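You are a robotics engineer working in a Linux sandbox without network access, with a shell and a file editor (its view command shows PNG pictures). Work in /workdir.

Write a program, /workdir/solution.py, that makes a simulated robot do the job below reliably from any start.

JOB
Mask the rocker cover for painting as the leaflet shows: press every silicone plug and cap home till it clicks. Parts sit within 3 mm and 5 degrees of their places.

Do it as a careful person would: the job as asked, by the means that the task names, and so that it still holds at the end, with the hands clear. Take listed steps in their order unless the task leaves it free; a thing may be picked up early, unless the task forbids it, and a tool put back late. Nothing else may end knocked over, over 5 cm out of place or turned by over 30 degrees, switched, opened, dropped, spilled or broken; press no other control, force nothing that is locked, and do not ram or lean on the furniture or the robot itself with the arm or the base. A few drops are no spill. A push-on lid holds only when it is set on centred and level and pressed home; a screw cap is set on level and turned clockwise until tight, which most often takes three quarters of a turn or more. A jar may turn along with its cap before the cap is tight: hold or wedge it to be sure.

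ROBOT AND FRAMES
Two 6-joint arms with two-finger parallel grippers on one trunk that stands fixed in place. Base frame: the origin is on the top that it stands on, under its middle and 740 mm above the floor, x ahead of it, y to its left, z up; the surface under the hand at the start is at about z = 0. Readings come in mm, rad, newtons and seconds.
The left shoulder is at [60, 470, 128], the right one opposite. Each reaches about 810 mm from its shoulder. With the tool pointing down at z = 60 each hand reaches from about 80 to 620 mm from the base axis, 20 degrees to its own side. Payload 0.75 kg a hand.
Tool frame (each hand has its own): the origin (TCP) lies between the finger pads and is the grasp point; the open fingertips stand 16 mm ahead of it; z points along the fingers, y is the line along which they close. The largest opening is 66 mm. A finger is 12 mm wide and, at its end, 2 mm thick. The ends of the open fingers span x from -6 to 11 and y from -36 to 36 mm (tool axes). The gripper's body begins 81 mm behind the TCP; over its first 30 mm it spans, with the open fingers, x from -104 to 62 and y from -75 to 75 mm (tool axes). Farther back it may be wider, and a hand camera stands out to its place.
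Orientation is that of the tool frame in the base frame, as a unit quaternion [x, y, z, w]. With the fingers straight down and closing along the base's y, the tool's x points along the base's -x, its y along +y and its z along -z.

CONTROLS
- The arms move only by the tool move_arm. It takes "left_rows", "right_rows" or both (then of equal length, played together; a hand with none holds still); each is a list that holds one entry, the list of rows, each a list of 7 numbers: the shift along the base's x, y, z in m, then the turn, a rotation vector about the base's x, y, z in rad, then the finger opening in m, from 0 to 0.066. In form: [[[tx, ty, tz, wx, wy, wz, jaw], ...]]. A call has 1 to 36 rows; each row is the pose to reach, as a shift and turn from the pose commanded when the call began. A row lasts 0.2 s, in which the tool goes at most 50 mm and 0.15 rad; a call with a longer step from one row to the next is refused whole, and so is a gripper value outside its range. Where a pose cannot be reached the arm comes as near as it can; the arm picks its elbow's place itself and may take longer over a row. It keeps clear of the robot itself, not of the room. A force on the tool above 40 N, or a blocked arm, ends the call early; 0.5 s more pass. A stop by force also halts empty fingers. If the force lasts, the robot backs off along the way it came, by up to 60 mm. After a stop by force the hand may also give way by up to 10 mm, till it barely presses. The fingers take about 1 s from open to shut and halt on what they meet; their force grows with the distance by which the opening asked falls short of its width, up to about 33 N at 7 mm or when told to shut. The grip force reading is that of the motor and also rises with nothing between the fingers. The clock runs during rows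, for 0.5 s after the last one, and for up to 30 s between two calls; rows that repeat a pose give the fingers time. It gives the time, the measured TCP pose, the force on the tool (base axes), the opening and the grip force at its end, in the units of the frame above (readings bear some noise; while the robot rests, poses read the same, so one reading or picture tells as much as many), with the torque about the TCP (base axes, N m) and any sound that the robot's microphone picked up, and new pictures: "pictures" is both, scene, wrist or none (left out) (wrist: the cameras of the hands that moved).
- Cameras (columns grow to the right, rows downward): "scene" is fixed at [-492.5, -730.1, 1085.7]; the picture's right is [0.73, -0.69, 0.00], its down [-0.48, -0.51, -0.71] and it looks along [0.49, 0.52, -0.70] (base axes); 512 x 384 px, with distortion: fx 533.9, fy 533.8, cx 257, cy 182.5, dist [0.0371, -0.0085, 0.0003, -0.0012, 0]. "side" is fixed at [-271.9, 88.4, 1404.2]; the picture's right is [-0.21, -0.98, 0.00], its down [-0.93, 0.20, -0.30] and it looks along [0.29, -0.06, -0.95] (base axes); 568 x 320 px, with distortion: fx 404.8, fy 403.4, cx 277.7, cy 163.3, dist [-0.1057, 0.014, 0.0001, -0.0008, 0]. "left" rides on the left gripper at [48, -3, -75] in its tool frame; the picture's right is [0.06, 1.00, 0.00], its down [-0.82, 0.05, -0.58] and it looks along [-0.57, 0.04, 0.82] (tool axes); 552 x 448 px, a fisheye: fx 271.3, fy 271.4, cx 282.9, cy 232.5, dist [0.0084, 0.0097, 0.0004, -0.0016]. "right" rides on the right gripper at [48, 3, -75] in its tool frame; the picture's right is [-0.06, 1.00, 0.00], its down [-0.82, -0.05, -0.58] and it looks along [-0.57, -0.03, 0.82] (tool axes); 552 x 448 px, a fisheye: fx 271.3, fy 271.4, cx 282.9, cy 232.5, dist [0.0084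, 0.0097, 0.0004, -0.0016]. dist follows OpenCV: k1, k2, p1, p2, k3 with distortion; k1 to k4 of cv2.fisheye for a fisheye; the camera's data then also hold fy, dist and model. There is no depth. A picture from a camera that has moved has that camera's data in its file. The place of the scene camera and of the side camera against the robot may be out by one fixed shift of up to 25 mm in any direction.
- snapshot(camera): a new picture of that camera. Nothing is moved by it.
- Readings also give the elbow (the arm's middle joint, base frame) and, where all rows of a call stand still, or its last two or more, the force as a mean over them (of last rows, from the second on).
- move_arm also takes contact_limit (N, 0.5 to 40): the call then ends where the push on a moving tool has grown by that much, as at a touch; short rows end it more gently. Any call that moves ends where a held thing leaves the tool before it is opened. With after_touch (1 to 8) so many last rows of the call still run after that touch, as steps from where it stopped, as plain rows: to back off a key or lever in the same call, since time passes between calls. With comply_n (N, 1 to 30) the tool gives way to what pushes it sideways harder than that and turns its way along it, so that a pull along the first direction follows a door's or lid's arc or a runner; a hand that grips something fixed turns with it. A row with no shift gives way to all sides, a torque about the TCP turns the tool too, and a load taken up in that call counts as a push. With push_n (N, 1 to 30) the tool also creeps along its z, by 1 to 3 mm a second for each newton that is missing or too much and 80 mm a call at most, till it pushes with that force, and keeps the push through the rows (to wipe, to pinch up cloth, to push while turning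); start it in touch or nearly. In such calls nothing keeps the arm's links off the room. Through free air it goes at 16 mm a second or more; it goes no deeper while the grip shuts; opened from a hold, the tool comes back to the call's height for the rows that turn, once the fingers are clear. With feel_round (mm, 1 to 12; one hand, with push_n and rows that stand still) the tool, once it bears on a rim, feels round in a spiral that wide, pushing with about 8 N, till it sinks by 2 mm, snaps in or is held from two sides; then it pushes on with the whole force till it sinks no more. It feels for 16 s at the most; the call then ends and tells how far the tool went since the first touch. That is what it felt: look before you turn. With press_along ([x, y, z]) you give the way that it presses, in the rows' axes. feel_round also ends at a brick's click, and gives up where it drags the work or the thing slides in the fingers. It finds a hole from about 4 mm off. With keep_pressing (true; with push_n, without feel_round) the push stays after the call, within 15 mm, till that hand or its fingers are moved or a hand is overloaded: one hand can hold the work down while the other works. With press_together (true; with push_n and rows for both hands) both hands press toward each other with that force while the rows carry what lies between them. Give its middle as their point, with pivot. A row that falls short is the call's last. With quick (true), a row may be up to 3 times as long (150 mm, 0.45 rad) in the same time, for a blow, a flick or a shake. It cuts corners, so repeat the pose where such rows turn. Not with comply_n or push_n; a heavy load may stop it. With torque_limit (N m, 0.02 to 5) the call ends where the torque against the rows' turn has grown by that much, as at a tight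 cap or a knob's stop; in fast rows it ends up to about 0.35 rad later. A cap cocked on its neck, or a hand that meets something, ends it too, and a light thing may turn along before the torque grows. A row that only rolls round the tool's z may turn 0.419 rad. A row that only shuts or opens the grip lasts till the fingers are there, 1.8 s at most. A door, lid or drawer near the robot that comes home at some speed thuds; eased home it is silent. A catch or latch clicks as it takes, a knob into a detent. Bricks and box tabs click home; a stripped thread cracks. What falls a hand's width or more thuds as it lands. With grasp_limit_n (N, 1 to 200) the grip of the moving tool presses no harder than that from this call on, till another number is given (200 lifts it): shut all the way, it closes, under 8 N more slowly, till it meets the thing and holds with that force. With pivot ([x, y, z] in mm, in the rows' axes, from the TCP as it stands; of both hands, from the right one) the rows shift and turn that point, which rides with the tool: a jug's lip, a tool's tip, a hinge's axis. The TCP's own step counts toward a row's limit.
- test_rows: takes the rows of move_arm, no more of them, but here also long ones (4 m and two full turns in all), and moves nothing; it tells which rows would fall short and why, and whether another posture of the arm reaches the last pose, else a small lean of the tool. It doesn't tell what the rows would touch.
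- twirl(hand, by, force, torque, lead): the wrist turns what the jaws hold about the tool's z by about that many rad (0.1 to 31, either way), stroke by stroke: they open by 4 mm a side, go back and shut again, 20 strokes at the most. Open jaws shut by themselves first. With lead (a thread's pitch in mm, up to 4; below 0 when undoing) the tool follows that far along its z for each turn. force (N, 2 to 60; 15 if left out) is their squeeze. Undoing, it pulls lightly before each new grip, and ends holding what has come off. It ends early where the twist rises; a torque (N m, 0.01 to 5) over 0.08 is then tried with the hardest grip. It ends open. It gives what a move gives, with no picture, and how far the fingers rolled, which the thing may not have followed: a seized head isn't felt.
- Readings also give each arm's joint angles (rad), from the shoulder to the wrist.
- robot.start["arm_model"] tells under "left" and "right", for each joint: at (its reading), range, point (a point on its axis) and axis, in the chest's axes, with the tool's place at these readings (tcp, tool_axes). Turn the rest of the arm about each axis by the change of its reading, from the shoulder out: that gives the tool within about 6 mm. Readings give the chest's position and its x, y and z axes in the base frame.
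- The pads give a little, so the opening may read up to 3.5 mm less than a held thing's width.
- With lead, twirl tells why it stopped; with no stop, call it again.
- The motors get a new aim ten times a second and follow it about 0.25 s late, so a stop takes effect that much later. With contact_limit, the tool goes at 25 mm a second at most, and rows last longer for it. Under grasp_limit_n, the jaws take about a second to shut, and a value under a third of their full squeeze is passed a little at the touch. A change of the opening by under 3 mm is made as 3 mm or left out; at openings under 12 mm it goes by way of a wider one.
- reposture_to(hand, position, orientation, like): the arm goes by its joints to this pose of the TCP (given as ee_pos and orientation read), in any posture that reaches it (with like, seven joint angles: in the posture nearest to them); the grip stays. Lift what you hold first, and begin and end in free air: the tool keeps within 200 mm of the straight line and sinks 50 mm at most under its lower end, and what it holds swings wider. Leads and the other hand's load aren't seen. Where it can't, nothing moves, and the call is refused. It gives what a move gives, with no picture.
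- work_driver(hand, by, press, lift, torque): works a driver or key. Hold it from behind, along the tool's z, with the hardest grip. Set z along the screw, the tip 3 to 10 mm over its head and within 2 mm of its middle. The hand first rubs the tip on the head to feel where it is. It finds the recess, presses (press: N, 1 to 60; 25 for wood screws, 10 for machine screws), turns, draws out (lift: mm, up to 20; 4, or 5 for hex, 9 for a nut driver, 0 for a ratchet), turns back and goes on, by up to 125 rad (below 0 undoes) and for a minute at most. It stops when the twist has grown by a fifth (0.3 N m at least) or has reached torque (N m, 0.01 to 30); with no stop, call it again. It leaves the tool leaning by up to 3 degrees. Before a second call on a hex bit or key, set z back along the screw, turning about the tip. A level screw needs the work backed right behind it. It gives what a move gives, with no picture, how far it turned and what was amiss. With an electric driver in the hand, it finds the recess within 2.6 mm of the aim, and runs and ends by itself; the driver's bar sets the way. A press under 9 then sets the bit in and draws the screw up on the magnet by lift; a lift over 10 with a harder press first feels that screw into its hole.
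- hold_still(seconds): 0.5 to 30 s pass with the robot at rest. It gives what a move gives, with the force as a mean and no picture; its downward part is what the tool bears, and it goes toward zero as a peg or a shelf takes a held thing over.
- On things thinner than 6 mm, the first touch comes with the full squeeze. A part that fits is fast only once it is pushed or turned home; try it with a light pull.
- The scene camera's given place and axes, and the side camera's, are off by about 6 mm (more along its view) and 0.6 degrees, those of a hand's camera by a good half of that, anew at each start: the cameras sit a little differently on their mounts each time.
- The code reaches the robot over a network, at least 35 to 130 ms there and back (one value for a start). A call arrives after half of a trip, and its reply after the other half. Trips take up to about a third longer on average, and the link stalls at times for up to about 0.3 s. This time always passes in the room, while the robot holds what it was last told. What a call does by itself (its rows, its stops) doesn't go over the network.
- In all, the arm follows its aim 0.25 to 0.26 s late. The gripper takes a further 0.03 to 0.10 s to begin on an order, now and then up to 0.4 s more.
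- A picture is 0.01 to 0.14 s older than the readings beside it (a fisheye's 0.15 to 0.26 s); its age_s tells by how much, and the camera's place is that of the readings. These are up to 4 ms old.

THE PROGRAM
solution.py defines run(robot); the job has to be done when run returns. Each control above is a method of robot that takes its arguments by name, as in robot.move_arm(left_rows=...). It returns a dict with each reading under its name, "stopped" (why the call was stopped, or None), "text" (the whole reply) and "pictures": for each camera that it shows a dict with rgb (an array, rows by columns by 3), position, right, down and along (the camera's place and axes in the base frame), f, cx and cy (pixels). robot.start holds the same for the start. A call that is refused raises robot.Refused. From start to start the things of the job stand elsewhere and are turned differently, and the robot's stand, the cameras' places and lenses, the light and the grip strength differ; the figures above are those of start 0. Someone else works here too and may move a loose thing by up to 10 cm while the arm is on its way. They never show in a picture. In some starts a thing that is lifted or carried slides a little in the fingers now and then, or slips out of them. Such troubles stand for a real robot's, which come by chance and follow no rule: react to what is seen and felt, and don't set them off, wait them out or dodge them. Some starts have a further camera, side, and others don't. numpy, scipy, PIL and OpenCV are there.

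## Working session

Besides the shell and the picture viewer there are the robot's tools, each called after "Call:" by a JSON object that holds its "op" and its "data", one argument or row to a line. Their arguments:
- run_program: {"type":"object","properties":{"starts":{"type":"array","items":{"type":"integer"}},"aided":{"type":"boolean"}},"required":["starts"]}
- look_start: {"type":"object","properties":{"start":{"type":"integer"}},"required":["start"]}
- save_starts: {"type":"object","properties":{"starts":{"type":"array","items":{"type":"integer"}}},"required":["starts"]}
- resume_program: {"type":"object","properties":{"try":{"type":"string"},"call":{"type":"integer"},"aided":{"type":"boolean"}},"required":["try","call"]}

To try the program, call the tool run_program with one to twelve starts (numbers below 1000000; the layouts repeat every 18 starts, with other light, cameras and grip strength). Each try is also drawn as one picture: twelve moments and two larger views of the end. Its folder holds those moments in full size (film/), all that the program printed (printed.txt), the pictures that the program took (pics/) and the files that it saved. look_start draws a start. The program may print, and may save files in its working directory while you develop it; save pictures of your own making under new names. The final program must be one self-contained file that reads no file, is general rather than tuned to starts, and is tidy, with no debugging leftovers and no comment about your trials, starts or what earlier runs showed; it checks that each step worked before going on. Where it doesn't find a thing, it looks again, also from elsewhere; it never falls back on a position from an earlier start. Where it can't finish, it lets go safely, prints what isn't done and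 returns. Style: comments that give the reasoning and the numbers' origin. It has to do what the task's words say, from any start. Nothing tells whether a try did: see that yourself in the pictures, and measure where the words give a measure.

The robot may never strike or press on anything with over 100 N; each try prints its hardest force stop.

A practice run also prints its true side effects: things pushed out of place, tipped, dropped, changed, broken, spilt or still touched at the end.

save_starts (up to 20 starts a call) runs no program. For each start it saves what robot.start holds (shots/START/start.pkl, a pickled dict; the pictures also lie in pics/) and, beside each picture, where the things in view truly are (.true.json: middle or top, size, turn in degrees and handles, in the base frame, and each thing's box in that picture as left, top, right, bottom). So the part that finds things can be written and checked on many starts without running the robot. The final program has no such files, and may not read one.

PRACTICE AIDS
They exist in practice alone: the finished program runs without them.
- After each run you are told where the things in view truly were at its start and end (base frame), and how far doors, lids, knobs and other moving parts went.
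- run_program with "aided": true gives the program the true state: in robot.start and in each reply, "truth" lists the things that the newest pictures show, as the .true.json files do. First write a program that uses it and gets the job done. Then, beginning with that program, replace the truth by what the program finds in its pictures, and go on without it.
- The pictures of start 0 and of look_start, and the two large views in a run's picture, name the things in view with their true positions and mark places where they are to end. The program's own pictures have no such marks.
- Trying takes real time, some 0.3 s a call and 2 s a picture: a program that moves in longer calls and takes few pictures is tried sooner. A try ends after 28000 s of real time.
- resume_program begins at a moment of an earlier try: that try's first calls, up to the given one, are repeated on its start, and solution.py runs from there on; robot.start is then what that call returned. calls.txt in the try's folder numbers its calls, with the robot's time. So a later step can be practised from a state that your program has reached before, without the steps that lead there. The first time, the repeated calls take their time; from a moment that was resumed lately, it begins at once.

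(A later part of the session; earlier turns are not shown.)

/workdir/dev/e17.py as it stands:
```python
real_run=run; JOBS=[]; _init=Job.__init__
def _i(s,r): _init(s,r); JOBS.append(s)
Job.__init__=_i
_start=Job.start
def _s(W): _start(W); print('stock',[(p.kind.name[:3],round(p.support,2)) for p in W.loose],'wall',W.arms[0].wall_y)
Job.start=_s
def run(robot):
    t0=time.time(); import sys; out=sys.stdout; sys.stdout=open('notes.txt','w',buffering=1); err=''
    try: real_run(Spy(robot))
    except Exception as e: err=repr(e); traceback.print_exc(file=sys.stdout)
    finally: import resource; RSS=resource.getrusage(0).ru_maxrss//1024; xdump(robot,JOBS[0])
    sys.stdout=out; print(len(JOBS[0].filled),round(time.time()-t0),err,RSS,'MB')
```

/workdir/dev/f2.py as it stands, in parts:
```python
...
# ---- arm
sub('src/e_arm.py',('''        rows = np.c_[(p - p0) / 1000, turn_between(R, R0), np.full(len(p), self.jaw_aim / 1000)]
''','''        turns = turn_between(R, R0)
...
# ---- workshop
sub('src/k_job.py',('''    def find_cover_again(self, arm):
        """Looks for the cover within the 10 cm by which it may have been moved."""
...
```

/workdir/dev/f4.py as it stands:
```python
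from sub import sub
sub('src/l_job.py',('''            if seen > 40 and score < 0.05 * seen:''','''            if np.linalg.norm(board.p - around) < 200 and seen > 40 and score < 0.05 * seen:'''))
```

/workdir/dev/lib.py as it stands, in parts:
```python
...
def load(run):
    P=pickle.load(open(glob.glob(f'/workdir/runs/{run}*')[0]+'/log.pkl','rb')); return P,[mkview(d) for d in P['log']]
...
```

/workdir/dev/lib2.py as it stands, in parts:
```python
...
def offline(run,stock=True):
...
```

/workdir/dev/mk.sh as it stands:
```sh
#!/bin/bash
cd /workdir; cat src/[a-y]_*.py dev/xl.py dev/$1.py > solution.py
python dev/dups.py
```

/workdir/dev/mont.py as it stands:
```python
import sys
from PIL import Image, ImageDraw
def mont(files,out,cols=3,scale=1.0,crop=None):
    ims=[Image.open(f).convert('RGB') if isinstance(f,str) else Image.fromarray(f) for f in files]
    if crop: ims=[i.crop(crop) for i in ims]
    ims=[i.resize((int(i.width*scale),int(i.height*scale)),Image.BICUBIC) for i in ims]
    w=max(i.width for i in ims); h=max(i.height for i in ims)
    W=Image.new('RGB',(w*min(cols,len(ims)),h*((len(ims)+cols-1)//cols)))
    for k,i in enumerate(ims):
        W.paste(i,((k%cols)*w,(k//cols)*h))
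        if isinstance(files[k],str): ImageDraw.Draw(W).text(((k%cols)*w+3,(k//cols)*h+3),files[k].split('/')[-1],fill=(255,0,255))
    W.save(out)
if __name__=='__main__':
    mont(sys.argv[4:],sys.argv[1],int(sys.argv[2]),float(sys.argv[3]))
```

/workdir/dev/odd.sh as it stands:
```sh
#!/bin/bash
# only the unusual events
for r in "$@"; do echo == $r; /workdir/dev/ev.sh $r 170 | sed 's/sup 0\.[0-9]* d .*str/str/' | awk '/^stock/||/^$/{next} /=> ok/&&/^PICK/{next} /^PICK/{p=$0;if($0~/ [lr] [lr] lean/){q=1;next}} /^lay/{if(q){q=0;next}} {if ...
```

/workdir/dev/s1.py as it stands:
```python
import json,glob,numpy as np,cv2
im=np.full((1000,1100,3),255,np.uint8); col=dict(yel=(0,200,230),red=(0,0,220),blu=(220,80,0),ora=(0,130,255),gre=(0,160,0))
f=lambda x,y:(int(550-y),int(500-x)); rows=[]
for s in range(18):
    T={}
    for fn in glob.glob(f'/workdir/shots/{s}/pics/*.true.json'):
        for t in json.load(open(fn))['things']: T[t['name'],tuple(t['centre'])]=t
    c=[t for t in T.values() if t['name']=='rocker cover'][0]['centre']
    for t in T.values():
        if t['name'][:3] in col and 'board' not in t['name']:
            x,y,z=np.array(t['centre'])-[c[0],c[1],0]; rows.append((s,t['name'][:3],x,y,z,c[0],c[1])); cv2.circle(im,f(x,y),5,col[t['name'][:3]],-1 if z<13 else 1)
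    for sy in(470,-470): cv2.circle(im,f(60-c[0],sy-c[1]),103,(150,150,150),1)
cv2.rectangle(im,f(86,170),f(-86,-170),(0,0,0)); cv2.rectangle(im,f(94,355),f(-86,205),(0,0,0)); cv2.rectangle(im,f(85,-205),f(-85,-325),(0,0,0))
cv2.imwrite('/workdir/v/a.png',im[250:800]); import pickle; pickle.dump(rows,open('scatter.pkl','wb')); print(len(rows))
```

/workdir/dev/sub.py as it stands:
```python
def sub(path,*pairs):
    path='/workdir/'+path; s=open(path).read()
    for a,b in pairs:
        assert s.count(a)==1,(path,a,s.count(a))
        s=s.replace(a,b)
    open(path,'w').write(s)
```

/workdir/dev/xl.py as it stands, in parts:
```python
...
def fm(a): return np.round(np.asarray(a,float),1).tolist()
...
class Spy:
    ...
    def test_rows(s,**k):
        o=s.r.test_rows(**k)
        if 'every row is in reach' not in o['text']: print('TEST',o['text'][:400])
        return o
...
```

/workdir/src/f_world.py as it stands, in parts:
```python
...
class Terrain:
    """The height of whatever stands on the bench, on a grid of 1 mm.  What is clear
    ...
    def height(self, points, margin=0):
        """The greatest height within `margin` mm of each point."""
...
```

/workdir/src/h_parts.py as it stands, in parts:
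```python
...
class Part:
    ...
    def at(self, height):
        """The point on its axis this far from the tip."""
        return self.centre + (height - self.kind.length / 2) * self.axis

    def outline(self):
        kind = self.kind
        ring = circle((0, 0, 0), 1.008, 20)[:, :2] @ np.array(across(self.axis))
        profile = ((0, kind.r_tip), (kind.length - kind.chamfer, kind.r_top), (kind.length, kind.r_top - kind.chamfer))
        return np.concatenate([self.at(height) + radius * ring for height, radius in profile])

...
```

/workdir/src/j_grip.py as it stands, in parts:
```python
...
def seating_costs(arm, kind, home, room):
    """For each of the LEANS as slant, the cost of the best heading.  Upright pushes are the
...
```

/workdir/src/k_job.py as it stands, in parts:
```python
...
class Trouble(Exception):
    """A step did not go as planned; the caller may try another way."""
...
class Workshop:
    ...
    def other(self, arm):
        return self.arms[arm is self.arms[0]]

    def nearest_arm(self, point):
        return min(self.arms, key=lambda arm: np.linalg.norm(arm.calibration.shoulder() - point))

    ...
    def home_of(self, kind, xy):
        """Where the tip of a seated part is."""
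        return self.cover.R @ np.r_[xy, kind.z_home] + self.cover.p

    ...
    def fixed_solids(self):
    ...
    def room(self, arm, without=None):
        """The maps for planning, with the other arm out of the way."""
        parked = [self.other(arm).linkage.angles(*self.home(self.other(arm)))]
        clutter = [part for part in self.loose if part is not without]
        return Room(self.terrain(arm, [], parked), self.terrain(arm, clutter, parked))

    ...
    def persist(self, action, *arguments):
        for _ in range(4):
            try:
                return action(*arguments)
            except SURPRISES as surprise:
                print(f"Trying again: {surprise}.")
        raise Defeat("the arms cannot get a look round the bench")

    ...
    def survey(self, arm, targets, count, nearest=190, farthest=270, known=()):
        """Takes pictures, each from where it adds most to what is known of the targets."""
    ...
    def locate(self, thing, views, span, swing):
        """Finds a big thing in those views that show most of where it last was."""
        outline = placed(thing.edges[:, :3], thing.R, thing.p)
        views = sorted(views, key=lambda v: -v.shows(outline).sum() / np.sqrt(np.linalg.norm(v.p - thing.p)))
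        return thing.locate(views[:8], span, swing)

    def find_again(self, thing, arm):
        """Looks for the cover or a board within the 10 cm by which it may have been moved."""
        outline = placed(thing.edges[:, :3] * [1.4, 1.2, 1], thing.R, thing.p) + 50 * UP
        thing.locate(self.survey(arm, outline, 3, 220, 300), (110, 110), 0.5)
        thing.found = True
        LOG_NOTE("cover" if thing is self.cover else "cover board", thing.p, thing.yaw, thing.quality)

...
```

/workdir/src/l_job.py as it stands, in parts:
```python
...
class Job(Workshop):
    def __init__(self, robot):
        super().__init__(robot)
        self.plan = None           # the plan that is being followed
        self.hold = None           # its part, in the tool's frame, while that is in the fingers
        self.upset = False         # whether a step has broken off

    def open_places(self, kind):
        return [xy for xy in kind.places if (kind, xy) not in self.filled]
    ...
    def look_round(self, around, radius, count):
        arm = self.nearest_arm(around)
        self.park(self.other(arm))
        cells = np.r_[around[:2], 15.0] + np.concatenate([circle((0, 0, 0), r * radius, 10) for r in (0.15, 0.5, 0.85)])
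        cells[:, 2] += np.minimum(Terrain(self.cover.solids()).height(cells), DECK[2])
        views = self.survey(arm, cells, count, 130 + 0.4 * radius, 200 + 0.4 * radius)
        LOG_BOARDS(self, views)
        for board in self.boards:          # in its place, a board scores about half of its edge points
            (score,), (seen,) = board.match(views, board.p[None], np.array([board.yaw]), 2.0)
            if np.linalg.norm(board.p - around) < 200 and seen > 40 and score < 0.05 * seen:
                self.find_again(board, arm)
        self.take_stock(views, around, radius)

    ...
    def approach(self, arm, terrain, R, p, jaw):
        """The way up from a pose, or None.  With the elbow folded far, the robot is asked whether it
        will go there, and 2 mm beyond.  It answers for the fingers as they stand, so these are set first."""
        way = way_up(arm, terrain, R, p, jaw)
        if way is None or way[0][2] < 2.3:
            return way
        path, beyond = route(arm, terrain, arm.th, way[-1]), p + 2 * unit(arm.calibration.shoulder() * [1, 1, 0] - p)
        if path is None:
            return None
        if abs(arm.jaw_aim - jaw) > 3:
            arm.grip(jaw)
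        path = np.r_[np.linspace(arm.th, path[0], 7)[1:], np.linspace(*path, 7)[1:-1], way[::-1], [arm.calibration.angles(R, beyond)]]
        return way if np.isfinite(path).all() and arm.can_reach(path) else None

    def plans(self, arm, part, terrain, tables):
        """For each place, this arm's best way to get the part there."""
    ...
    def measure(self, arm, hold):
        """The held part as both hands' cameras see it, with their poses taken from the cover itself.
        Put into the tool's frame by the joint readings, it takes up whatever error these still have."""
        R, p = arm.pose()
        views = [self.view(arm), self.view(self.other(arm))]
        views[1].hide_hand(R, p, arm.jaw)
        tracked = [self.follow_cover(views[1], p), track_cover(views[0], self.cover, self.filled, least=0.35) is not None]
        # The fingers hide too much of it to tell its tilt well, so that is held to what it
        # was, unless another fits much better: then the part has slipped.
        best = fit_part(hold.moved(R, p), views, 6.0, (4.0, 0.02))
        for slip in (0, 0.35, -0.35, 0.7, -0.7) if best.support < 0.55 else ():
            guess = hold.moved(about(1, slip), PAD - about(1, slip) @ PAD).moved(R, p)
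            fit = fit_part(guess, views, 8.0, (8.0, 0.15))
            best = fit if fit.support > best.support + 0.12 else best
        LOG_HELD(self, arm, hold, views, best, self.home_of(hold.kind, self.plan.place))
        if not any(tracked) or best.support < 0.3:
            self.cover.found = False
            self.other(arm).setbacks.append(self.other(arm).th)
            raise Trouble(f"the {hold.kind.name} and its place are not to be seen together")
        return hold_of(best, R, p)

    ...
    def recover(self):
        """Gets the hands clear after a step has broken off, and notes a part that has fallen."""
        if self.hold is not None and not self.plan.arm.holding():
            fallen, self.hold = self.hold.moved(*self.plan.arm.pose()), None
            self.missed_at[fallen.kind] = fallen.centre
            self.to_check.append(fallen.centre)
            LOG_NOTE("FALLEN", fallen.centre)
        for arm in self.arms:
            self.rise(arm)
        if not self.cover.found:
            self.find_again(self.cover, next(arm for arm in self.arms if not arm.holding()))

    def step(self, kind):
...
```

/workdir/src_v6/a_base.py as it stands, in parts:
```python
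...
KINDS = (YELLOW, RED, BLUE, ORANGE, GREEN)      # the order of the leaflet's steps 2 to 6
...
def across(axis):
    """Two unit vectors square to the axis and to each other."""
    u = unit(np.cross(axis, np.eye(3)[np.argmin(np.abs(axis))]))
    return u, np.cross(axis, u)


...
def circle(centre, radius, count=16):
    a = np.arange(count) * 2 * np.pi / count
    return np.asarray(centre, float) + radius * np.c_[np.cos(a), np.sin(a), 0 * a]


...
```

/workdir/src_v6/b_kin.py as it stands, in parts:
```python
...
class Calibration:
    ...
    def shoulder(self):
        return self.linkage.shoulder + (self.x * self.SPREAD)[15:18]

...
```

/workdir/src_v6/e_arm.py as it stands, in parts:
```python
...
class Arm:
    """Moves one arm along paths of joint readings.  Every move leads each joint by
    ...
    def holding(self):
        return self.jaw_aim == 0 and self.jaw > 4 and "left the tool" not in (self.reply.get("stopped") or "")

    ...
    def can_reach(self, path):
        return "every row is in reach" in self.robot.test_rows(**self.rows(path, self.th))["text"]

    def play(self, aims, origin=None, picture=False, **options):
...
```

View /workdir/v/a.png

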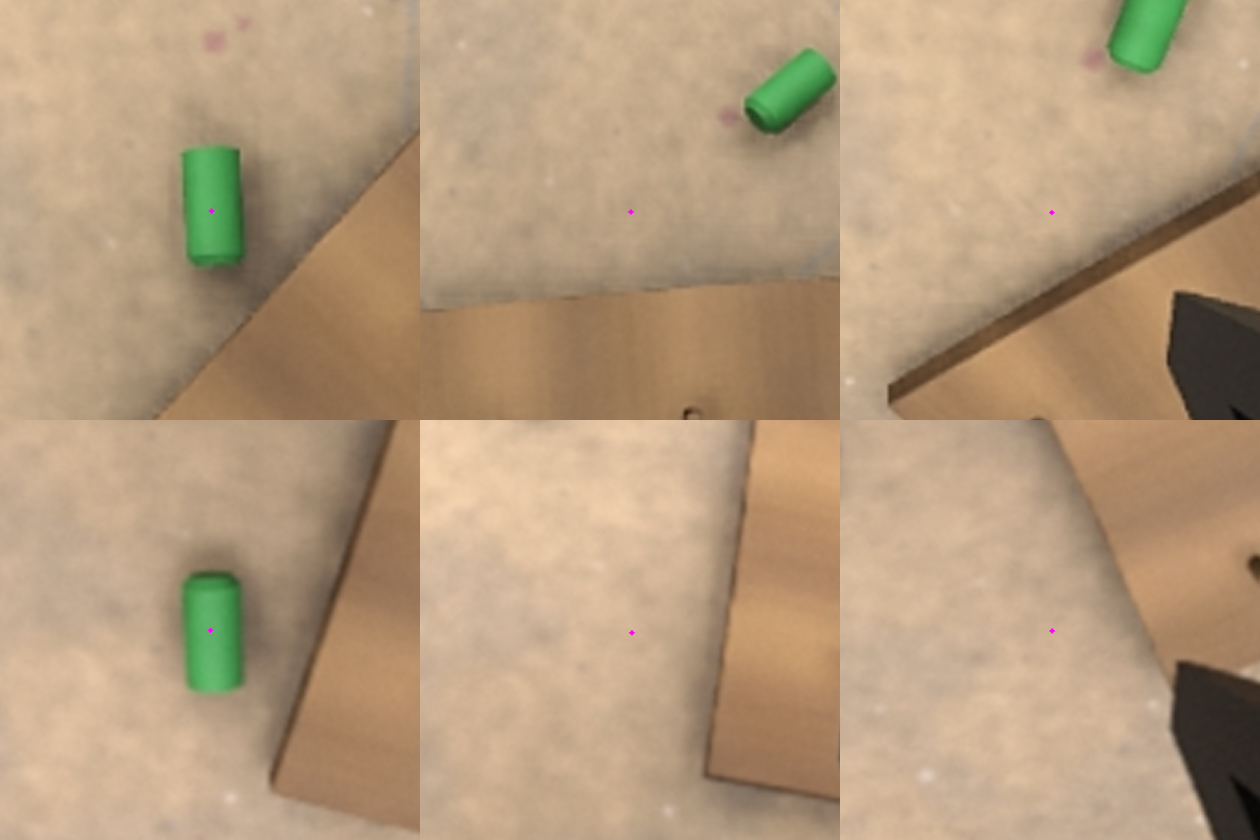

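```bash
cd /workdir/dev; sed -i "s/c=\[t for t in T.values() if t\['name'\]=='rocker cover'\]\[0\]\['centre'\]/c=([t['centre'] for t in T.values() if t['name']=='rocker cover']+[(170,-10)])[0]; print(s,c,end=' ')/" s1.py; python s1.py
```

```text
0 (170, -10) 1 (170, -10) 2 [220.0, 40.0, 34.0] 3 [270.0, -10.0, 34.0] 4 [270.0, -10.0, 34.0] 5 [270.0, -10.0, 34.0] 6 [270.0, 40.0, 34.0] 7 [270.0, 40.0, 34.0] 8 [220.0, -10.0, 34.0] 9 [270.0, -10.0, 34.0] 10 [170.0, -10.0, 34.0] 11 [270.0, -10.0, 34.0] 12 [220.0, -10.0, 34.0] 13 [320.0, 40.0, 34.0] 14 [270.0, -10.0, 34.0] 15 [270.0, -10.0, 34.0] 16 [170.0, -10.0, 34.0] 17 [270.0, -10.0, 34.0] 252
```

View /workdir/v/a.png

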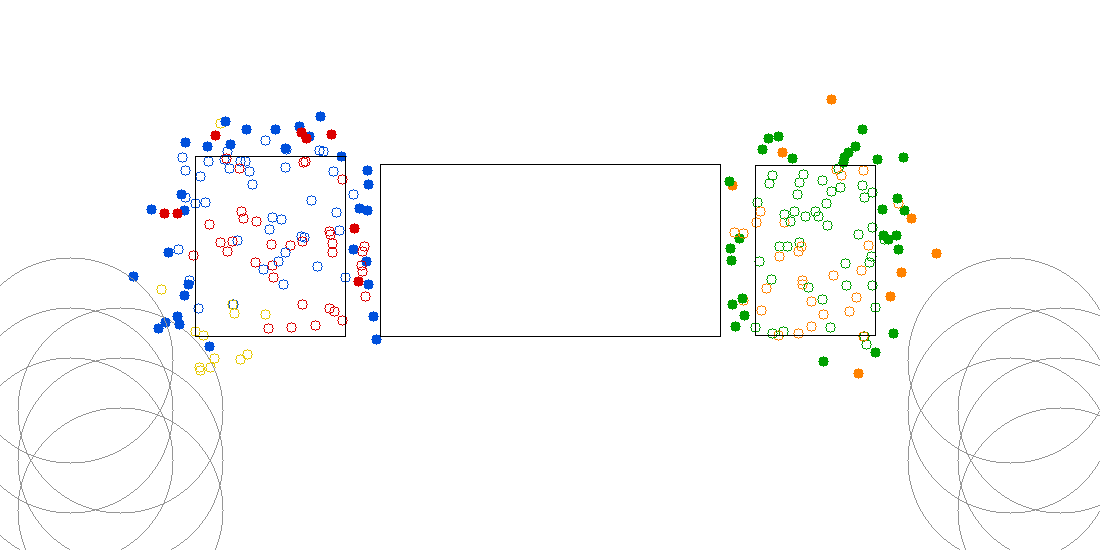

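```bash
cd /workdir/dev; cat > s2.py <<'EOF'
from lib2 import *
rows=pickle.load(open('scatter.pkl','rb')); rng=np.random.default_rng(int(sys.argv[2])); K={k.name[:3]:k for k in KINDS}
W,V=offline(sys.argv[1],False); del V
for A in W.arms: A.can_reach=lambda p:True; A.grip=lambda *a:0
print([fm(A.calibration.shoulder()) for A in W.arms],[fm(b.p) for b in W.boards])
ground=Terrain(W.fixed_solids()); bad=[]; N=int(sys.argv[3]); n=0; costs=[]; tabs={}
while n<N:
    r=rows[rng.integers(len(rows))]; k=K[r[1]]
    if r[4]>26: continue
    c=np.r_[np.array(r[2:4])+rng.normal(0,15,2),50]; a=rng.uniform(0,7); rise=np.arctan2(k.r_top-k.r_tip,k.length)
    P=Part(k,c,np.r_[np.cos(a)*np.cos(rise),np.sin(a)*np.cos(rise),np.sin(rise)],end_seen=True)
    g=ground.height(c); 
    if g not in (0,12): continue
    P.centre[2]-=P.outline()[:,2].min()-g
    surf=np.concatenate([P.at(h)+np.interp(h,(0,k.length),(k.r_tip,k.r_top))*circle((0,0,0),1,12)[:,:2]@np.array(across(P.axis)) for h in np.linspace(0,k.length,8)])
    if (surf[:,2]-ground.height(surf)).min()<-0.3: continue
    n+=1; W.loose=[P]; A=W.nearest_arm(P.centre); best=99
    xy=k.places[-1]
    if k not in tabs: tabs[k]={xy:{B:seating_costs(B,k,W.home_of(k,xy),W.room(B,without=P)) for B in W.arms}}
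    for f in (0,4):
        P.failures=f; pl=list(W.plans(A,P,W.room(A).cluttered,tabs[k]))
        if pl: best=pl[0].cost-f; break
    costs.append(best)
    if best>9: bad.append((k.name,P.centre,P.axis,best)); print(k.name[:3],fm(P.centre),np.round(P.axis,2),'%.1f'%best,'to shoulder %.0f'%np.linalg.norm((P.centre-A.calibration.shoulder())[:2]),flush=True)
print(np.percentile(costs,[25,50,75,90,95,99]),(np.array(costs)>50).mean())
pickle.dump(bad,open('bad_%s.pkl'%sys.argv[1],'wb'))
EOF
(python s2.py 047_start127 1 250 > /tmp/s2a.txt 2>&1 &) ; python s2.py 047_start139 2 250 > /tmp/s2b.txt 2>&1; sleep 20; cat /tmp/s2a.txt /tmp/s2b.txt
```

```text
[[-112.1, 478.8, 129.6], [-105.2, -459.1, 129.2]] [[3.0, 281.0, 0.0], [-11.0, -274.0, 0.0]]
gre [-75.3, -349.3, 5.9] [ 0.62 -0.78  0.  ] 99.0 to shoulder 114
gre [-117.7, -338.8, 5.9] [-0.3   0.96  0.  ] 9.4 to shoulder 121
blu [-68.4, 374.0, 5.8] [-0.94 -0.33  0.14] 99.0 to shoulder 114
blu [-74.5, 367.5, 5.8] [ 0.99 -0.09  0.14] 99.0 to shoulder 117
gre [-88.6, -342.4, 5.9] [-1.    0.08  0.  ] 9.2 to shoulder 118
[ 0.96  3.12  3.93  4.81  5.76 55.07] 0.012
[[-253.2, 432.5, 129.8], [-259.3, -512.5, 130.3]] [[3.0, 280.0, 0.0], [4.0, -264.0, 0.0]]
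[0.73 1.98 3.13 4.31 4.49 4.75] 0.0
```

```bash
cd /workdir/dev; python - <<'EOF'
from sub import sub
sub('src/k_job.py',
('''        thing.locate(self.survey(arm, outline, 3, 220, 300), (110, 110), 0.5)
        thing.found = True
''','''        thing.locate(self.survey(arm, outline, 3, 220, 300), (110, 110), 0.5)
'''),
('''        for board in self.boards:
            self.locate(board, self.views, (40, 40), 0.3)
''','''        for board, arm in zip(self.boards, self.arms):
            if not self.locate(board, self.views, (40, 40), 0.3):
                self.persist(self.find_again, board, arm)
                self.persist(self.park, arm)
'''))
sub('src/l_job.py',
('''        if not self.cover.found:
            self.find_again(self.cover, next(arm for arm in self.arms if not arm.holding()))
''','''        if self.cover_in_doubt:
            self.find_again(self.cover, min(self.arms, key=Arm.holding))
            self.cover_in_doubt = False
'''),
('''            self.cover.found = False
            self.other(arm)''','''            self.cover_in_doubt = True
            self.other(arm)'''),
('''            self.cover.found = False
            raise Trouble("the cover''','''            self.cover_in_doubt = True
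            raise Trouble("the cover'''),
('''        self.upset = False         # whether a step has broken off
''','''        self.upset = False         # whether a step has broken off
        self.cover_in_doubt = False
'''))
sub('src/e_arm.py',
('''        return "every row is in reach" in self.robot.test_rows(**self.rows(path, self.th))["text"]
''','''        try:
            return np.isfinite(path).all() and "every row is in reach" in self.robot.test_rows(**self.rows(path, self.th))["text"]
        except self.robot.Refused:
            return False
'''))
sub('src/l_job.py',('return way if np.isfinite(path).all() and arm.can_reach(path) else None','return way if arm.can_reach(path) else None'))
EOF
cat e17.py > e22.py; cat >> e22.py <<'EOF'
RNG=np.random.default_rng(int(time.time())); _mv=Spy.move_arm; FAULT=dict(drops=0,last=-99,shifts=0)
def _move(s,**k):
    W=JOBS[0]
    if W.hold is not None and W.plan.arm.side+'_rows' in k and not W.plan.taker:
        key=W.plan.arm.side+'_rows'; rows=k[key][0]; n=len(W.filled)
        far=np.linalg.norm(rows[-1][:2])>0.08
        if far and n>FAULT['last']+1 and RNG.random()<0.7:
            FAULT['last']=n
            if RNG.random()<0.8:
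                m=max(1,int(len(rows)*RNG.uniform(0.35,1.0))); _mv(s,**{key:[rows[:m]]})
                _mv(s,**{key:[[[0]*6+[0.06]]*2]}); o=_mv(s,**{key:[[[0]*6+[0.0]]*2]})
                o['stopped']='the held thing left the tool'; print('    INJECTED DROP'); return o
            FAULT['pending']=1
    return _mv(s,**k)
Spy.move_arm=_move
_me=Job.measure
def _measure(W,arm,hold):
    if FAULT.pop('pending',0):
        a=RNG.uniform(0,7); W.cover.p=W.cover.p+RNG.uniform(15,70)*np.array([np.cos(a),np.sin(a),0]); W.cover.yaw+=RNG.uniform(-.2,.2); print('    INJECTED cover',W.cover.p,W.cover.yaw)
    return _me(W,arm,hold)
Job.measure=_measure
EOF
cat ev.sh; cat ../src/d_cover.py; cd ..; dev/mk.sh e22
```

```text
#!/bin/bash
/workdir/dev/notes.sh $1 ${2:-150} | grep -E "PICK|CLICK|give over|FALLEN|Trying|!!|search|^ +cover|Traceback|lay |TEST|Giving|Not done|Error|File|^stock" | sed -E 's/^ +//; s/; the commanded pose is now the measured one//; s/ (well|thread|filler|stub|stud) (plug|cap)//' | awk '/^CLICK/{printf " => ok"; next} {printf "\n%s",$0}'; echo
# ---------------------------------------------------------------------------
# Finding the cover, and so the camera's own true pose
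# ---------------------------------------------------------------------------
def dark_bores(view):
    """Outlines of dark ellipses that have a bright, colourless rim."""
    grey = view.smooth.mean(2)
    found = []
    for level in range(30, 200, 10):
        contours = cv2.findContours((grey < level).astype(np.uint8), cv2.RETR_LIST, cv2.CHAIN_APPROX_NONE)[0]
        for contour in contours:
            if not 12 <= len(contour) < 400 or cv2.contourArea(contour, True) > 0:
                continue
            centre, (a, b), _ = cv2.fitEllipse(contour)
            if not (a > 0.3 * b and abs(cv2.contourArea(contour) / (np.pi * a * b / 4 + 1e-6) - 1) < 0.08):
                continue
            outline = contour[:, 0].astype(float)
            out = unit(outline - centre)
            rim = view.sample(view.smooth, outline + out * max(2, 0.08 * b))
            contrast = np.percentile(rim.mean(1), 20) / (view.sample(grey, outline - 1.5 * out).mean() + 5)
            if contrast > 1.3 and rim[:, 0].mean() < 1.3 * rim[:, 2].mean():
                found.append((contrast, np.array(centre), outline + 0.5 * out))
    kept = []
    for _, centre, outline in sorted(found, key=lambda f: -f[0]):
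        if all(np.linalg.norm(centre - c) > len(o) / 12 + 3 for c, o in kept):
            kept.append((centre, outline))
    return [outline for _, outline in kept]


def search_cover(view):
    """Matches the pattern of the open bores, wherever the cover lies.  Only the
    view's height and tilt must be roughly right.  Sets its pose; says if it could."""
    bores = [(kind, xy) for kind, xy in PLACES if not kind.cap]
    model = np.array([complex(*xy) for _, xy in bores])
    centres, radii = [], []
    for outline in dark_bores(view):
        if view.rays(outline)[:, 2].max() < -0.25:
            flat = view.on_plane(outline, 55.0)
            centres.append((flat.max(0) + flat.min(0)) / 2)
            radii.append(np.linalg.norm(flat - centres[-1], axis=1).mean())
    if len(centres) < 5:
        return False
    centres = np.array(centres)
    seen = centres[:, 0] + 1j * centres[:, 1]
    alike = np.abs(np.log(np.array(radii)[:, None] / [kind.r_fit for kind, _ in bores])) < 0.4
    best, pairs = 0, []
    for (i, a), (j, b) in itertools.combinations(np.argwhere(alike), 2):
        if i == j or a == b:
            continue
        similarity = (seen[i] - seen[j]) / (model[a] - model[b])
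        if abs(np.log(abs(similarity))) < 0.25:
            miss = np.abs(seen[:, None] - seen[i] - similarity * (model - model[a])) + 1e3 * ~alike
            score = np.maximum(0, 1 - miss.min(0) / 18).sum()
            if score > best:
                best, angle = score, np.angle(similarity)
                pairs = [(miss[:, m].argmin(), m) for m in range(len(model)) if miss[:, m].min() < 18]
    if len(pairs) < 5:
        return False
    i, m = np.array(pairs).T
    points = np.c_[model[m].real, model[m].imag, np.full(len(m), 55.0)]
    pixels = view.project(centres[i])
    R = about(2, -angle) @ view.R
    p = about(2, -angle) @ (view.p - centres[i].mean(0)) + points.mean(0)

    def residual(x):
        off = view.project(points, turn(x[:3]) @ R, p + x[3:]) - pixels
        return with_prior(off.ravel(), 2.0, x / np.r_[[0.1] * 3, [30] * 3])

    x = gauss_newton(residual, np.zeros(6), 10, 1e-5)[0]
    if (np.abs(residual(x)[0][:-6]).reshape(-1, 2).max(1) < 1.5).sum() < 5:
        return False
    view.R, view.p = turn(x[:3]) @ R, p + x[3:]
    return True


def cover_edges(eye, filled):
    """Points on the cover's edges that can be seen from `eye`, each with its outward
    and along directions and the tint that falls across it.  `filled` holds the
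    places that have a part on them."""
    edges, posts = [], []

    def add(points, outward, along, tint):
        edges.append(np.broadcast_arrays(points, outward, along, np.array(tint, float)))

    def ring(centre, radius, count, tint):
        out = circle((0, 0, 0), 1.0, count)
        add(centre + radius * out, out, np.cross(UP, out), tint)

    def flanks(foot, heights, radii, tint):
        """The two lines at which the sight grazes an upright cone."""
        toward, slope = eye - foot, (radii[1] - radii[0]) / (heights[1] - heights[0])
        graze = np.arccos(np.clip((radii[0] + slope * (eye[2] - heights[0])) / np.hypot(*toward[:2]), -1, 1))
        for a in np.arctan2(toward[1], toward[0]) + np.array([-graze, graze]):
            out = np.array([np.cos(a), np.sin(a), 0])
            add(foot + np.linspace(*(np.outer(radii, out) + np.outer(heights, UP)), 4), out, UP + slope * out, tint)

    for kind, xy in PLACES:
        foot = np.r_[xy, 0.0]
        count = int(np.clip(300 * kind.r_boss / np.linalg.norm(eye - foot - kind.z_boss * UP), 12, 36))
        ring(foot + kind.z_boss * UP, kind.r_boss, count, GREY)
        posts.append((*xy, kind.r_boss - 0.5, kind.z_boss - 0.5))
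        if (kind, xy) in filled:
            heights = np.array([kind.z_boss + 3, kind.z_home + kind.length - 4])
            flanks(foot, heights, np.interp(heights - kind.z_home, (0, kind.length - kind.chamfer), (kind.r_tip, kind.r_top)),
                   np.multiply(kind.tint, 0.5))
            posts.append((*xy, kind.r_top + 1.5, kind.z_home + kind.length + 4))
        elif not kind.cap:
            ring(foot + kind.z_boss * UP, kind.r_fit, count, -np.array(GREY))
        else:
            flanks(foot, (kind.z_boss + 4, kind.z_mouth - 3), (kind.r_fit, kind.r_fit), WARM)
            posts.append((*xy, kind.r_fit - 0.5, kind.z_mouth))
    for axis, side in itertools.product((0, 1), (-1, 1)):
        out, along = side * np.eye(3)[axis], np.eye(3)[1 - axis]
        if eye @ out > DECK[axis]:                      # else the body may hide the flange
            t = np.linspace(-1, 1, 12)[:, None] * (FLANGE[1 - axis] - 25)
            z = FLANGE[2] if eye @ out < FLANGE[axis] else 0.0
            add(out * FLANGE[axis] + t * along + z * UP, out, along, -0.6 * np.array(WARM))
    points, outward, along, tints = (np.concatenate(e) for e in zip(*edges))

    posts, sight = np.array(posts), eye - points
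    offset = posts[None, :, :2] - points[:, None, :2]
    t = (offset * sight[:, None, :2]).sum(-1) / ((sight[:, :2] ** 2).sum(-1)[:, None] + 1e-9)
    t_top = (posts[:, 3] - points[:, 2:]) / np.maximum(sight[:, 2:], 1e-6)
    gap = np.linalg.norm(offset - np.clip(t, 0, np.clip(t_top, 0, 1))[..., None] * sight[:, None, :2], axis=-1)
    flank = along[:, 2] > 0.5
    own = flank[:, None] & (np.linalg.norm(offset, axis=-1) < posts[:, 2])
    seen = ~((gap < posts[:, 2]) & (t_top > 0) & ~own).any(1)
    seen &= flank | (unit(sight)[:, 2] > 0.2)                    # no rims seen edge on
    return points[seen], outward[seen], along[seen], tints[seen]


def track_cover(view, cover, filled, spread=(0.012, 2.5), least=0.5):
    """Corrects the view's pose by the cover's edges.  `spread` tells how far off
    (rad, mm) it may be.  Returns the covariance of what the edges alone tell, or
    None, leaving the pose as it was, if under the `least` share of them fit."""
    points, outward, along, tints = cover_edges((view.p - cover.p) @ cover.R, filled)
    points, outward, along = placed(points, cover.R, cover.p), outward @ cover.R.T, along @ cover.R.T
    pixels, normals = view.edge_normals(points, outward, along)
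    if len(points) < 25:
        return None
    on_part = np.abs(tints[:, 0] - tints[:, 1]) > 0       # the cover's own edges are told by brightness or warmth
    use = (view.sample(view.hidden, pixels, 1) == 0) & (on_part | (view.sample(view.colours, pixels) == 0))
    if np.sum(use) < 25:
        return None
    points, outward, along, tints = points[use], outward[use], along[use], tints[use]
    shift = view.best_shift(pixels[use], normals[use], tints, 12)
    R, p, x = view.R, view.p, np.zeros(6)
    spread = np.repeat(spread, 3)
    noise = 0.6                          # pixels; neighbouring points err together, so more than seen
    for search in (4, 3, 2, 2):
        pixels, normals = view.edge_normals(points, outward, along, turn(x[:3]) @ R, p + x[3:])
        target, strength = view.find_edges(pixels + shift, normals, tints, search)
        weight = np.where(strength > 4, np.minimum(1, strength / 12), 0) / noise
        shift = 0

        def residual(x):
            off = ((view.project(points, turn(x[:3]) @ R, p + x[3:]) - target) * normals).sum(1)
            return with_prior(off * weight, 0.25 * search / noise, x / spread)

        x, info = gauss_newton(residual, x, 3, 1e-5)
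    fitting = (weight > 0) & (np.abs(residual(x)[0][:-6]) < 0.7 * weight)
    view.cover_fit = (int(fitting.sum()), len(points))
    if fitting.sum() < max(20, least * len(points)):
        return None
    view.R, view.p, view.covariance = turn(x[:3]) @ R, p + x[3:], np.linalg.inv(info)
    return np.linalg.inv(info - np.diag(0.99 / spread ** 2))
```

Call:
{"op": "run_program", "data": {
  "starts": [113,125,116]
}}

```text
start 113: the program ran to its end; ended at 2585 s after 1219 calls; force stops 0; side effects: none; picture: runs/048_start113/film.png
truly, at the start (base frame, mm): yellow filler plug middle [216.0, 308.0, 28.0], turned -90.0 degrees; red well plug middle [193.0, 249.0, 28.0], turned -56.0 degrees; red well plug middle [279.0, 308.0, 28.0], turned -90.0 degrees; red well plug middle [306.0, 376.0, 12.0], turned 0.0 degrees; blue thread plug middle [399.0, 315.0, 6.0], turned 175.0 degrees; blue thread plug middle [259.0, 175.0, 6.0], turned -64.0 degrees; blue thread plug middle [204.0, 363.0, 6.0], turned 60.0 degrees; blue thread plug middle [283.0, 236.0, 27.0], turned -45.0 degrees; orange stub cap middle [185.0, -238.0, 21.0], turned 119.0 degrees; orange stub cap middle [250.0, -321.0, 21.0], turned 85.0 degrees; green stud cap middle [241.0, -231.0, 18.0], turned 67.0 degrees; green stud cap middle [358.0, -303.0, 6.0], turned -93.0 degrees; green stud cap middle [278.0, -259.0, 18.0], turned -98.0 degrees; green stud cap middle [309.0, -275.0, 18.0], turned 92.0 degrees; masking leaflet middle [499.0, -11.0, 133.0], turned -97.0 degrees; rocker cover middle [270.0, -10.0, 34.0], turned -90.0 degrees
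truly, at the end (base frame, mm): yellow filler plug middle [225.0, 109.0, 60.0], turned -59.0 degrees; red well plug middle [269.0, -91.0, 60.0], turned 34.0 degrees; red well plug middle [269.0, -11.0, 60.0], turned -81.0 degrees; red well plug middle [269.0, 69.0, 60.0], turned 25.0 degrees; blue thread plug middle [221.0, -131.0, 59.0], turned -71.0 degrees; blue thread plug middle [221.0, -51.0, 59.0], turned -117.0 degrees; blue thread plug middle [221.0, 29.0, 59.0], turned -71.0 degrees; blue thread plug middle [269.0, -143.0, 59.0], turned -117.0 degrees; orange stub cap middle [317.0, -141.0, 60.0], turned 174.0 degrees; orange stub cap middle [317.0, -96.0, 60.0], turned 57.0 degrees; green stud cap middle [319.0, 111.0, 59.0], turned -68.0 degrees; green stud cap middle [317.0, 34.0, 59.0], turned 13.0 degrees; green stud cap middle [273.0, 123.0, 59.0], turned -112.0 degrees; green stud cap middle [317.0, -46.0, 59.0], turned -87.0 degrees; cap board middle [262.0, -273.0, 11.0], turned -99.0 degrees; plug board middle [273.0, 271.0, 10.0], turned -90.0 degrees
14 1765  720 MB

start 125: the program ran to its end; ended at 1401 s after 620 calls; force stops 0; side effects: none; picture: runs/048_start125/film.png
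truly, at the start (base frame, mm): yellow filler plug middle [216.0, 308.0, 28.0], turned -90.0 degrees; red well plug middle [216.0, 238.0, 28.0], turned -90.0 degrees; red well plug middle [352.0, 301.0, 28.0], turned 166.0 degrees; red well plug middle [279.0, 238.0, 28.0], turned -90.0 degrees; blue thread plug middle [363.0, 358.0, 15.0], turned 84.0 degrees; blue thread plug middle [236.0, 172.0, 6.0], turned -146.0 degrees; blue thread plug middle [204.0, 167.0, 6.0], turned 99.0 degrees; blue thread plug middle [311.0, 389.0, 6.0], turned 96.0 degrees; orange stub cap middle [298.0, -216.0, 21.0], turned -173.0 degrees; orange stub cap middle [421.0, -291.0, 9.0], turned 8.0 degrees; green stud cap middle [281.0, -344.0, 13.0], turned -89.0 degrees; green stud cap middle [346.0, -263.0, 18.0], turned -26.0 degrees; green stud cap middle [216.0, -192.0, 6.0], turned 56.0 degrees; green stud cap middle [194.0, -195.0, 6.0], turned 57.0 degrees; masking leaflet middle [524.0, -44.0, 133.0], turned -93.0 degrees; rocker cover middle [270.0, -10.0, 34.0], turned -90.0 degrees
truly, at the end (base frame, mm): yellow filler plug middle [233.0, 95.0, 60.0], turned 120.0 degrees; red well plug middle [279.0, 58.0, 60.0], turned -143.0 degrees; red well plug middle [284.0, -22.0, 60.0], turned -149.0 degrees; red well plug middle [288.0, -102.0, 60.0], turned -53.0 degrees; blue thread plug middle [233.0, 15.0, 59.0], turned 41.0 degrees; blue thread plug middle [238.0, -65.0, 59.0], turned -83.0 degrees; blue thread plug middle [243.0, -144.0, 59.0], turned -115.0 degrees; blue thread plug middle [291.0, -154.0, 59.0], turned -179.0 degrees; orange stub cap middle [339.0, -149.0, 60.0], turned -74.0 degrees; orange stub cap middle [392.0, -100.0, 9.0], turned 122.0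 degrees; green stud cap middle [286.0, -346.0, 13.0], turned -68.0 degrees; green stud cap middle [346.0, -264.0, 18.0], turned -24.0 degrees; green stud cap middle [224.0, -209.0, 6.0], turned 14.0 degrees; green stud cap middle [194.0, -195.0, 6.0], turned 57.0 degrees; cap board middle [270.0, -280.0, 11.0], turned -88.0 degrees; plug board middle [273.0, 271.0, 10.0], turned -90.0 degrees
9 898  634 MB

start 116: the program ran to its end; ended at 2451 s after 1081 calls; force stops 0; side effects: none; picture: runs/048_start116/film.png
truly, at the start (base frame, mm): yellow filler plug middle [157.0, 306.0, 28.0], turned -84.0 degrees; red well plug middle [162.0, 211.0, 28.0], turned 119.0 degrees; red well plug middle [219.0, 313.0, 28.0], turned -84.0 degrees; red well plug middle [226.0, 268.0, 28.0], turned 77.0 degrees; blue thread plug middle [258.0, 204.0, 18.0], turned -55.0 degrees; blue thread plug middle [302.0, 311.0, 18.0], turned -30.0 degrees; blue thread plug middle [273.0, 355.0, 18.0], turned 110.0 degrees; blue thread plug middle [342.0, 294.0, 6.0], turned -155.0 degrees; orange stub cap middle [170.0, -203.0, 14.0], turned 98.0 degrees; orange stub cap middle [214.0, -239.0, 21.0], turned -15.0 degrees; green stud cap middle [221.0, -359.0, 6.0], turned -111.0 degrees; green stud cap middle [137.0, -353.0, 6.0], turned -137.0 degrees; green stud cap middle [260.0, -365.0, 6.0], turned 101.0 degrees; green stud cap middle [268.0, -217.0, 18.0], turned -170.0 degrees; masking leaflet middle [487.0, -88.0, 133.0], turned -79.0 degrees; rocker cover middle [220.0, -10.0, 34.0], turned -90.0 degrees
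truly, at the end (base frame, mm): yellow filler plug middle [176.0, 109.0, 60.0], turned -43.0 degrees; red well plug middle [220.0, -11.0, 60.0], turned -88.0 degrees; red well plug middle [220.0, -91.0, 60.0], turned 102.0 degrees; red well plug middle [220.0, 69.0, 60.0], turned -120.0 degrees; blue thread plug middle [172.0, 29.0, 59.0], turned 17.0 degrees; blue thread plug middle [219.0, -143.0, 59.0], turned 101.0 degrees; blue thread plug middle [172.0, -51.0, 59.0], turned 83.0 degrees; blue thread plug middle [172.0, -131.0, 59.0], turned 76.0 degrees; orange stub cap middle [267.0, -141.0, 60.0], turned -57.0 degrees; orange stub cap middle [268.0, -96.0, 60.0], turned -119.0 degrees; green stud cap middle [270.0, 111.0, 59.0], turned 135.0 degrees; green stud cap middle [268.0, 34.0, 59.0], turned -47.0 degrees; green stud cap middle [268.0, -46.0, 59.0], turned -98.0 degrees; green stud cap middle [224.0, 123.0, 59.0], turned -49.0 degrees; plug board middle [218.0, 275.0, 10.0], turned -84.0 degrees; cap board middle [219.0, -275.0, 11.0], turned -90.0 degrees
14 1648  693 MB
```

```bash
cd /workdir; ls runs | tail -8; dev/odd.sh 048_start125 | cut -c1-260 | tail -70; cat dev/e22.py
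```

```text
046_start123
047_start125
047_start127
047_start139
047_start140
048_start113
048_start116
048_start125
== 048_start125
PICK yel t137 v29 cost 0.1 [-54.1,317.5,28.9] az1.00 -> (-44,120) l - lean 15 str 0
Trying again: the left arm was held up: the held thing left the tool.
FALLEN [-120.    301.33  105.87]
PICK red t306 v47 cost 0.1 [-54.7,247.4,27.4] az1.00 -> (0,80) l - lean 10 str 0
Trying again: the left arm was held up: the held thing left the tool.
FALLEN [ -0.43  80.54 111.92]
TAMP CLICK red [ 0. 80.] 1.0 [ 0.67 -0.46  0.24]
PICK blu t446 v63 cost 0.6 [41.4,400.0,5.8] az0.14 -> (-48,40) l - lean -30 str 0
Trying again: the left arm was held up: the held thing left the tool.
FALLEN [-19.97  93.24 124.04]
PICK blu t566 v73 cost 0.5 [7.5,427.3,5.8] az0.14 -> (0,-132) l - lean -40 str 0
NOCLICK blue [   0. -132.]
TAMP CLICK blue [   0. -132.] 1.0 [ 0.48 -1.39 -0.68]
PICK blu t756 v92 cost 0.7 [181.3,402.5,5.8] az0.14 -> (-48,40) l - lean -30 str 0
Trying again: the blue and its place are not to be seen together.
cover [ 13. -11.   0.] 0.05 [18.79 65.  ] => ok
PICK blu t922 v106 cost 0.5 [148.9,375.5,5.8] az0.14 -> (-48,-120) l - lean -40 str 0
Trying again: the blue and its place are not to be seen together.
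cover [ 13.56 -12.11   0.  ] 0.05 [14.52 75.  ]
NOCLICK blue [ -48. -120.]
TAMP CLICK blue [ -48. -120.] 1.0 [ 0.21 -0.85  0.36]
PICK blu t1062 v120 cost 2.4 [-33.8,182.2,5.8] az0.14 -> (-48,-40) l - lean -30 str 0
NOCLICK blue [-48. -40.]
TAMP CLICK blue [-48. -40.] 1.0 [ 0.94 -0.52  0.01]
PICK ora t1328 v148 cost 0.6 [84.9,-427.6,9.2] az0.00 -> (48,-85) r - lean -35 str 0
Trying again: the right arm was held up: the held thing left the tool.
FALLEN [  88.68 -139.48  134.28]
Trying again: the right camera cannot get a view.
Trying again: the right camera cannot get a view.
Trying again: the right camera cannot get a view.
Trying again: the right camera cannot get a view.
Trying again: the right camera cannot get a view.
Trying again: the right camera cannot get a view.
Trying again: the right camera cannot get a view.
Trying again: the right camera cannot get a view.
Trying again: the right camera cannot get a view.
Trying again: the right camera cannot get a view.
Trying again: the right camera cannot get a view.
Trying again: the right camera cannot get a view.
Trying again: the right camera cannot get a view.
Trying again: the right camera cannot get a view.
Trying again: the right camera cannot get a view.
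Trying again: the right camera cannot get a view.
Trying again: the right camera cannot get a view.
Trying again: the right camera cannot get a view.
Trying again: the right camera cannot get a view.
Trying again: the right camera cannot get a view.
Trying again: the right camera cannot get a view.
Trying again: the right camera cannot get a view.
Trying again: the right camera cannot get a view.
Trying again: the right camera cannot get a view.
Trying again: the right camera cannot get a view.
Trying again: the right camera cannot get a view.
Trying again: the right camera cannot get a view.
Giving up: a orange would not go home.
Not done: 1 of 2 of the oranges.
Not done: 4 of 4 of the greens.
real_run=run; JOBS=[]; _init=Job.__init__
def _i(s,r): _init(s,r); JOBS.append(s)
Job.__init__=_i
_start=Job.start
def _s(W): _start(W); print('stock',[(p.kind.name[:3],round(p.support,2)) for p in W.loose],'wall',W.arms[0].wall_y)
Job.start=_s
def run(robot):
    t0=time.time(); import sys; out=sys.stdout; sys.stdout=open('notes.txt','w',buffering=1); err=''
    try: real_run(Spy(robot))
    except Exception as e: err=repr(e); traceback.print_exc(file=sys.stdout)
    finally: import resource; RSS=resource.getrusage(0).ru_maxrss//1024; xdump(robot,JOBS[0])
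    sys.stdout=out; print(len(JOBS[0].filled),round(time.time()-t0),err,RSS,'MB')
RNG=np.random.default_rng(int(time.time())); _mv=Spy.move_arm; FAULT=dict(drops=0,last=-99,shifts=0)
def _move(s,**k):
    W=JOBS[0]
    if W.hold is not None and W.plan.arm.side+'_rows' in k and not W.plan.taker:
        key=W.plan.arm.side+'_rows'; rows=k[key][0]; n=len(W.filled)
        far=np.linalg.norm(rows[-1][:2])>0.08
        if far and n>FAULT['last']+1 and RNG.random()<0.7:
            FAULT['last']=n
            if RNG.random()<0.8:
                m=max(1,int(len(rows)*RNG.uniform(0.35,1.0))); _mv(s,**{key:[rows[:m]]})
                _mv(s,**{key:[[[0]*6+[0.06]]*2]}); o=_mv(s,**{key:[[[0]*6+[0.0]]*2]})
                o['stopped']='the held thing left the tool'; print('    INJECTED DROP'); return o
            FAULT['pending']=1
    return _mv(s,**k)
Spy.move_arm=_move
_me=Job.measure
def _measure(W,arm,hold):
    if FAULT.pop('pending',0):
        a=RNG.uniform(0,7); W.cover.p=W.cover.p+RNG.uniform(15,70)*np.array([np.cos(a),np.sin(a),0]); W.cover.yaw+=RNG.uniform(-.2,.2); print('    INJECTED cover',W.cover.p,W.cover.yaw)
    return _me(W,arm,hold)
Job.measure=_measure
```

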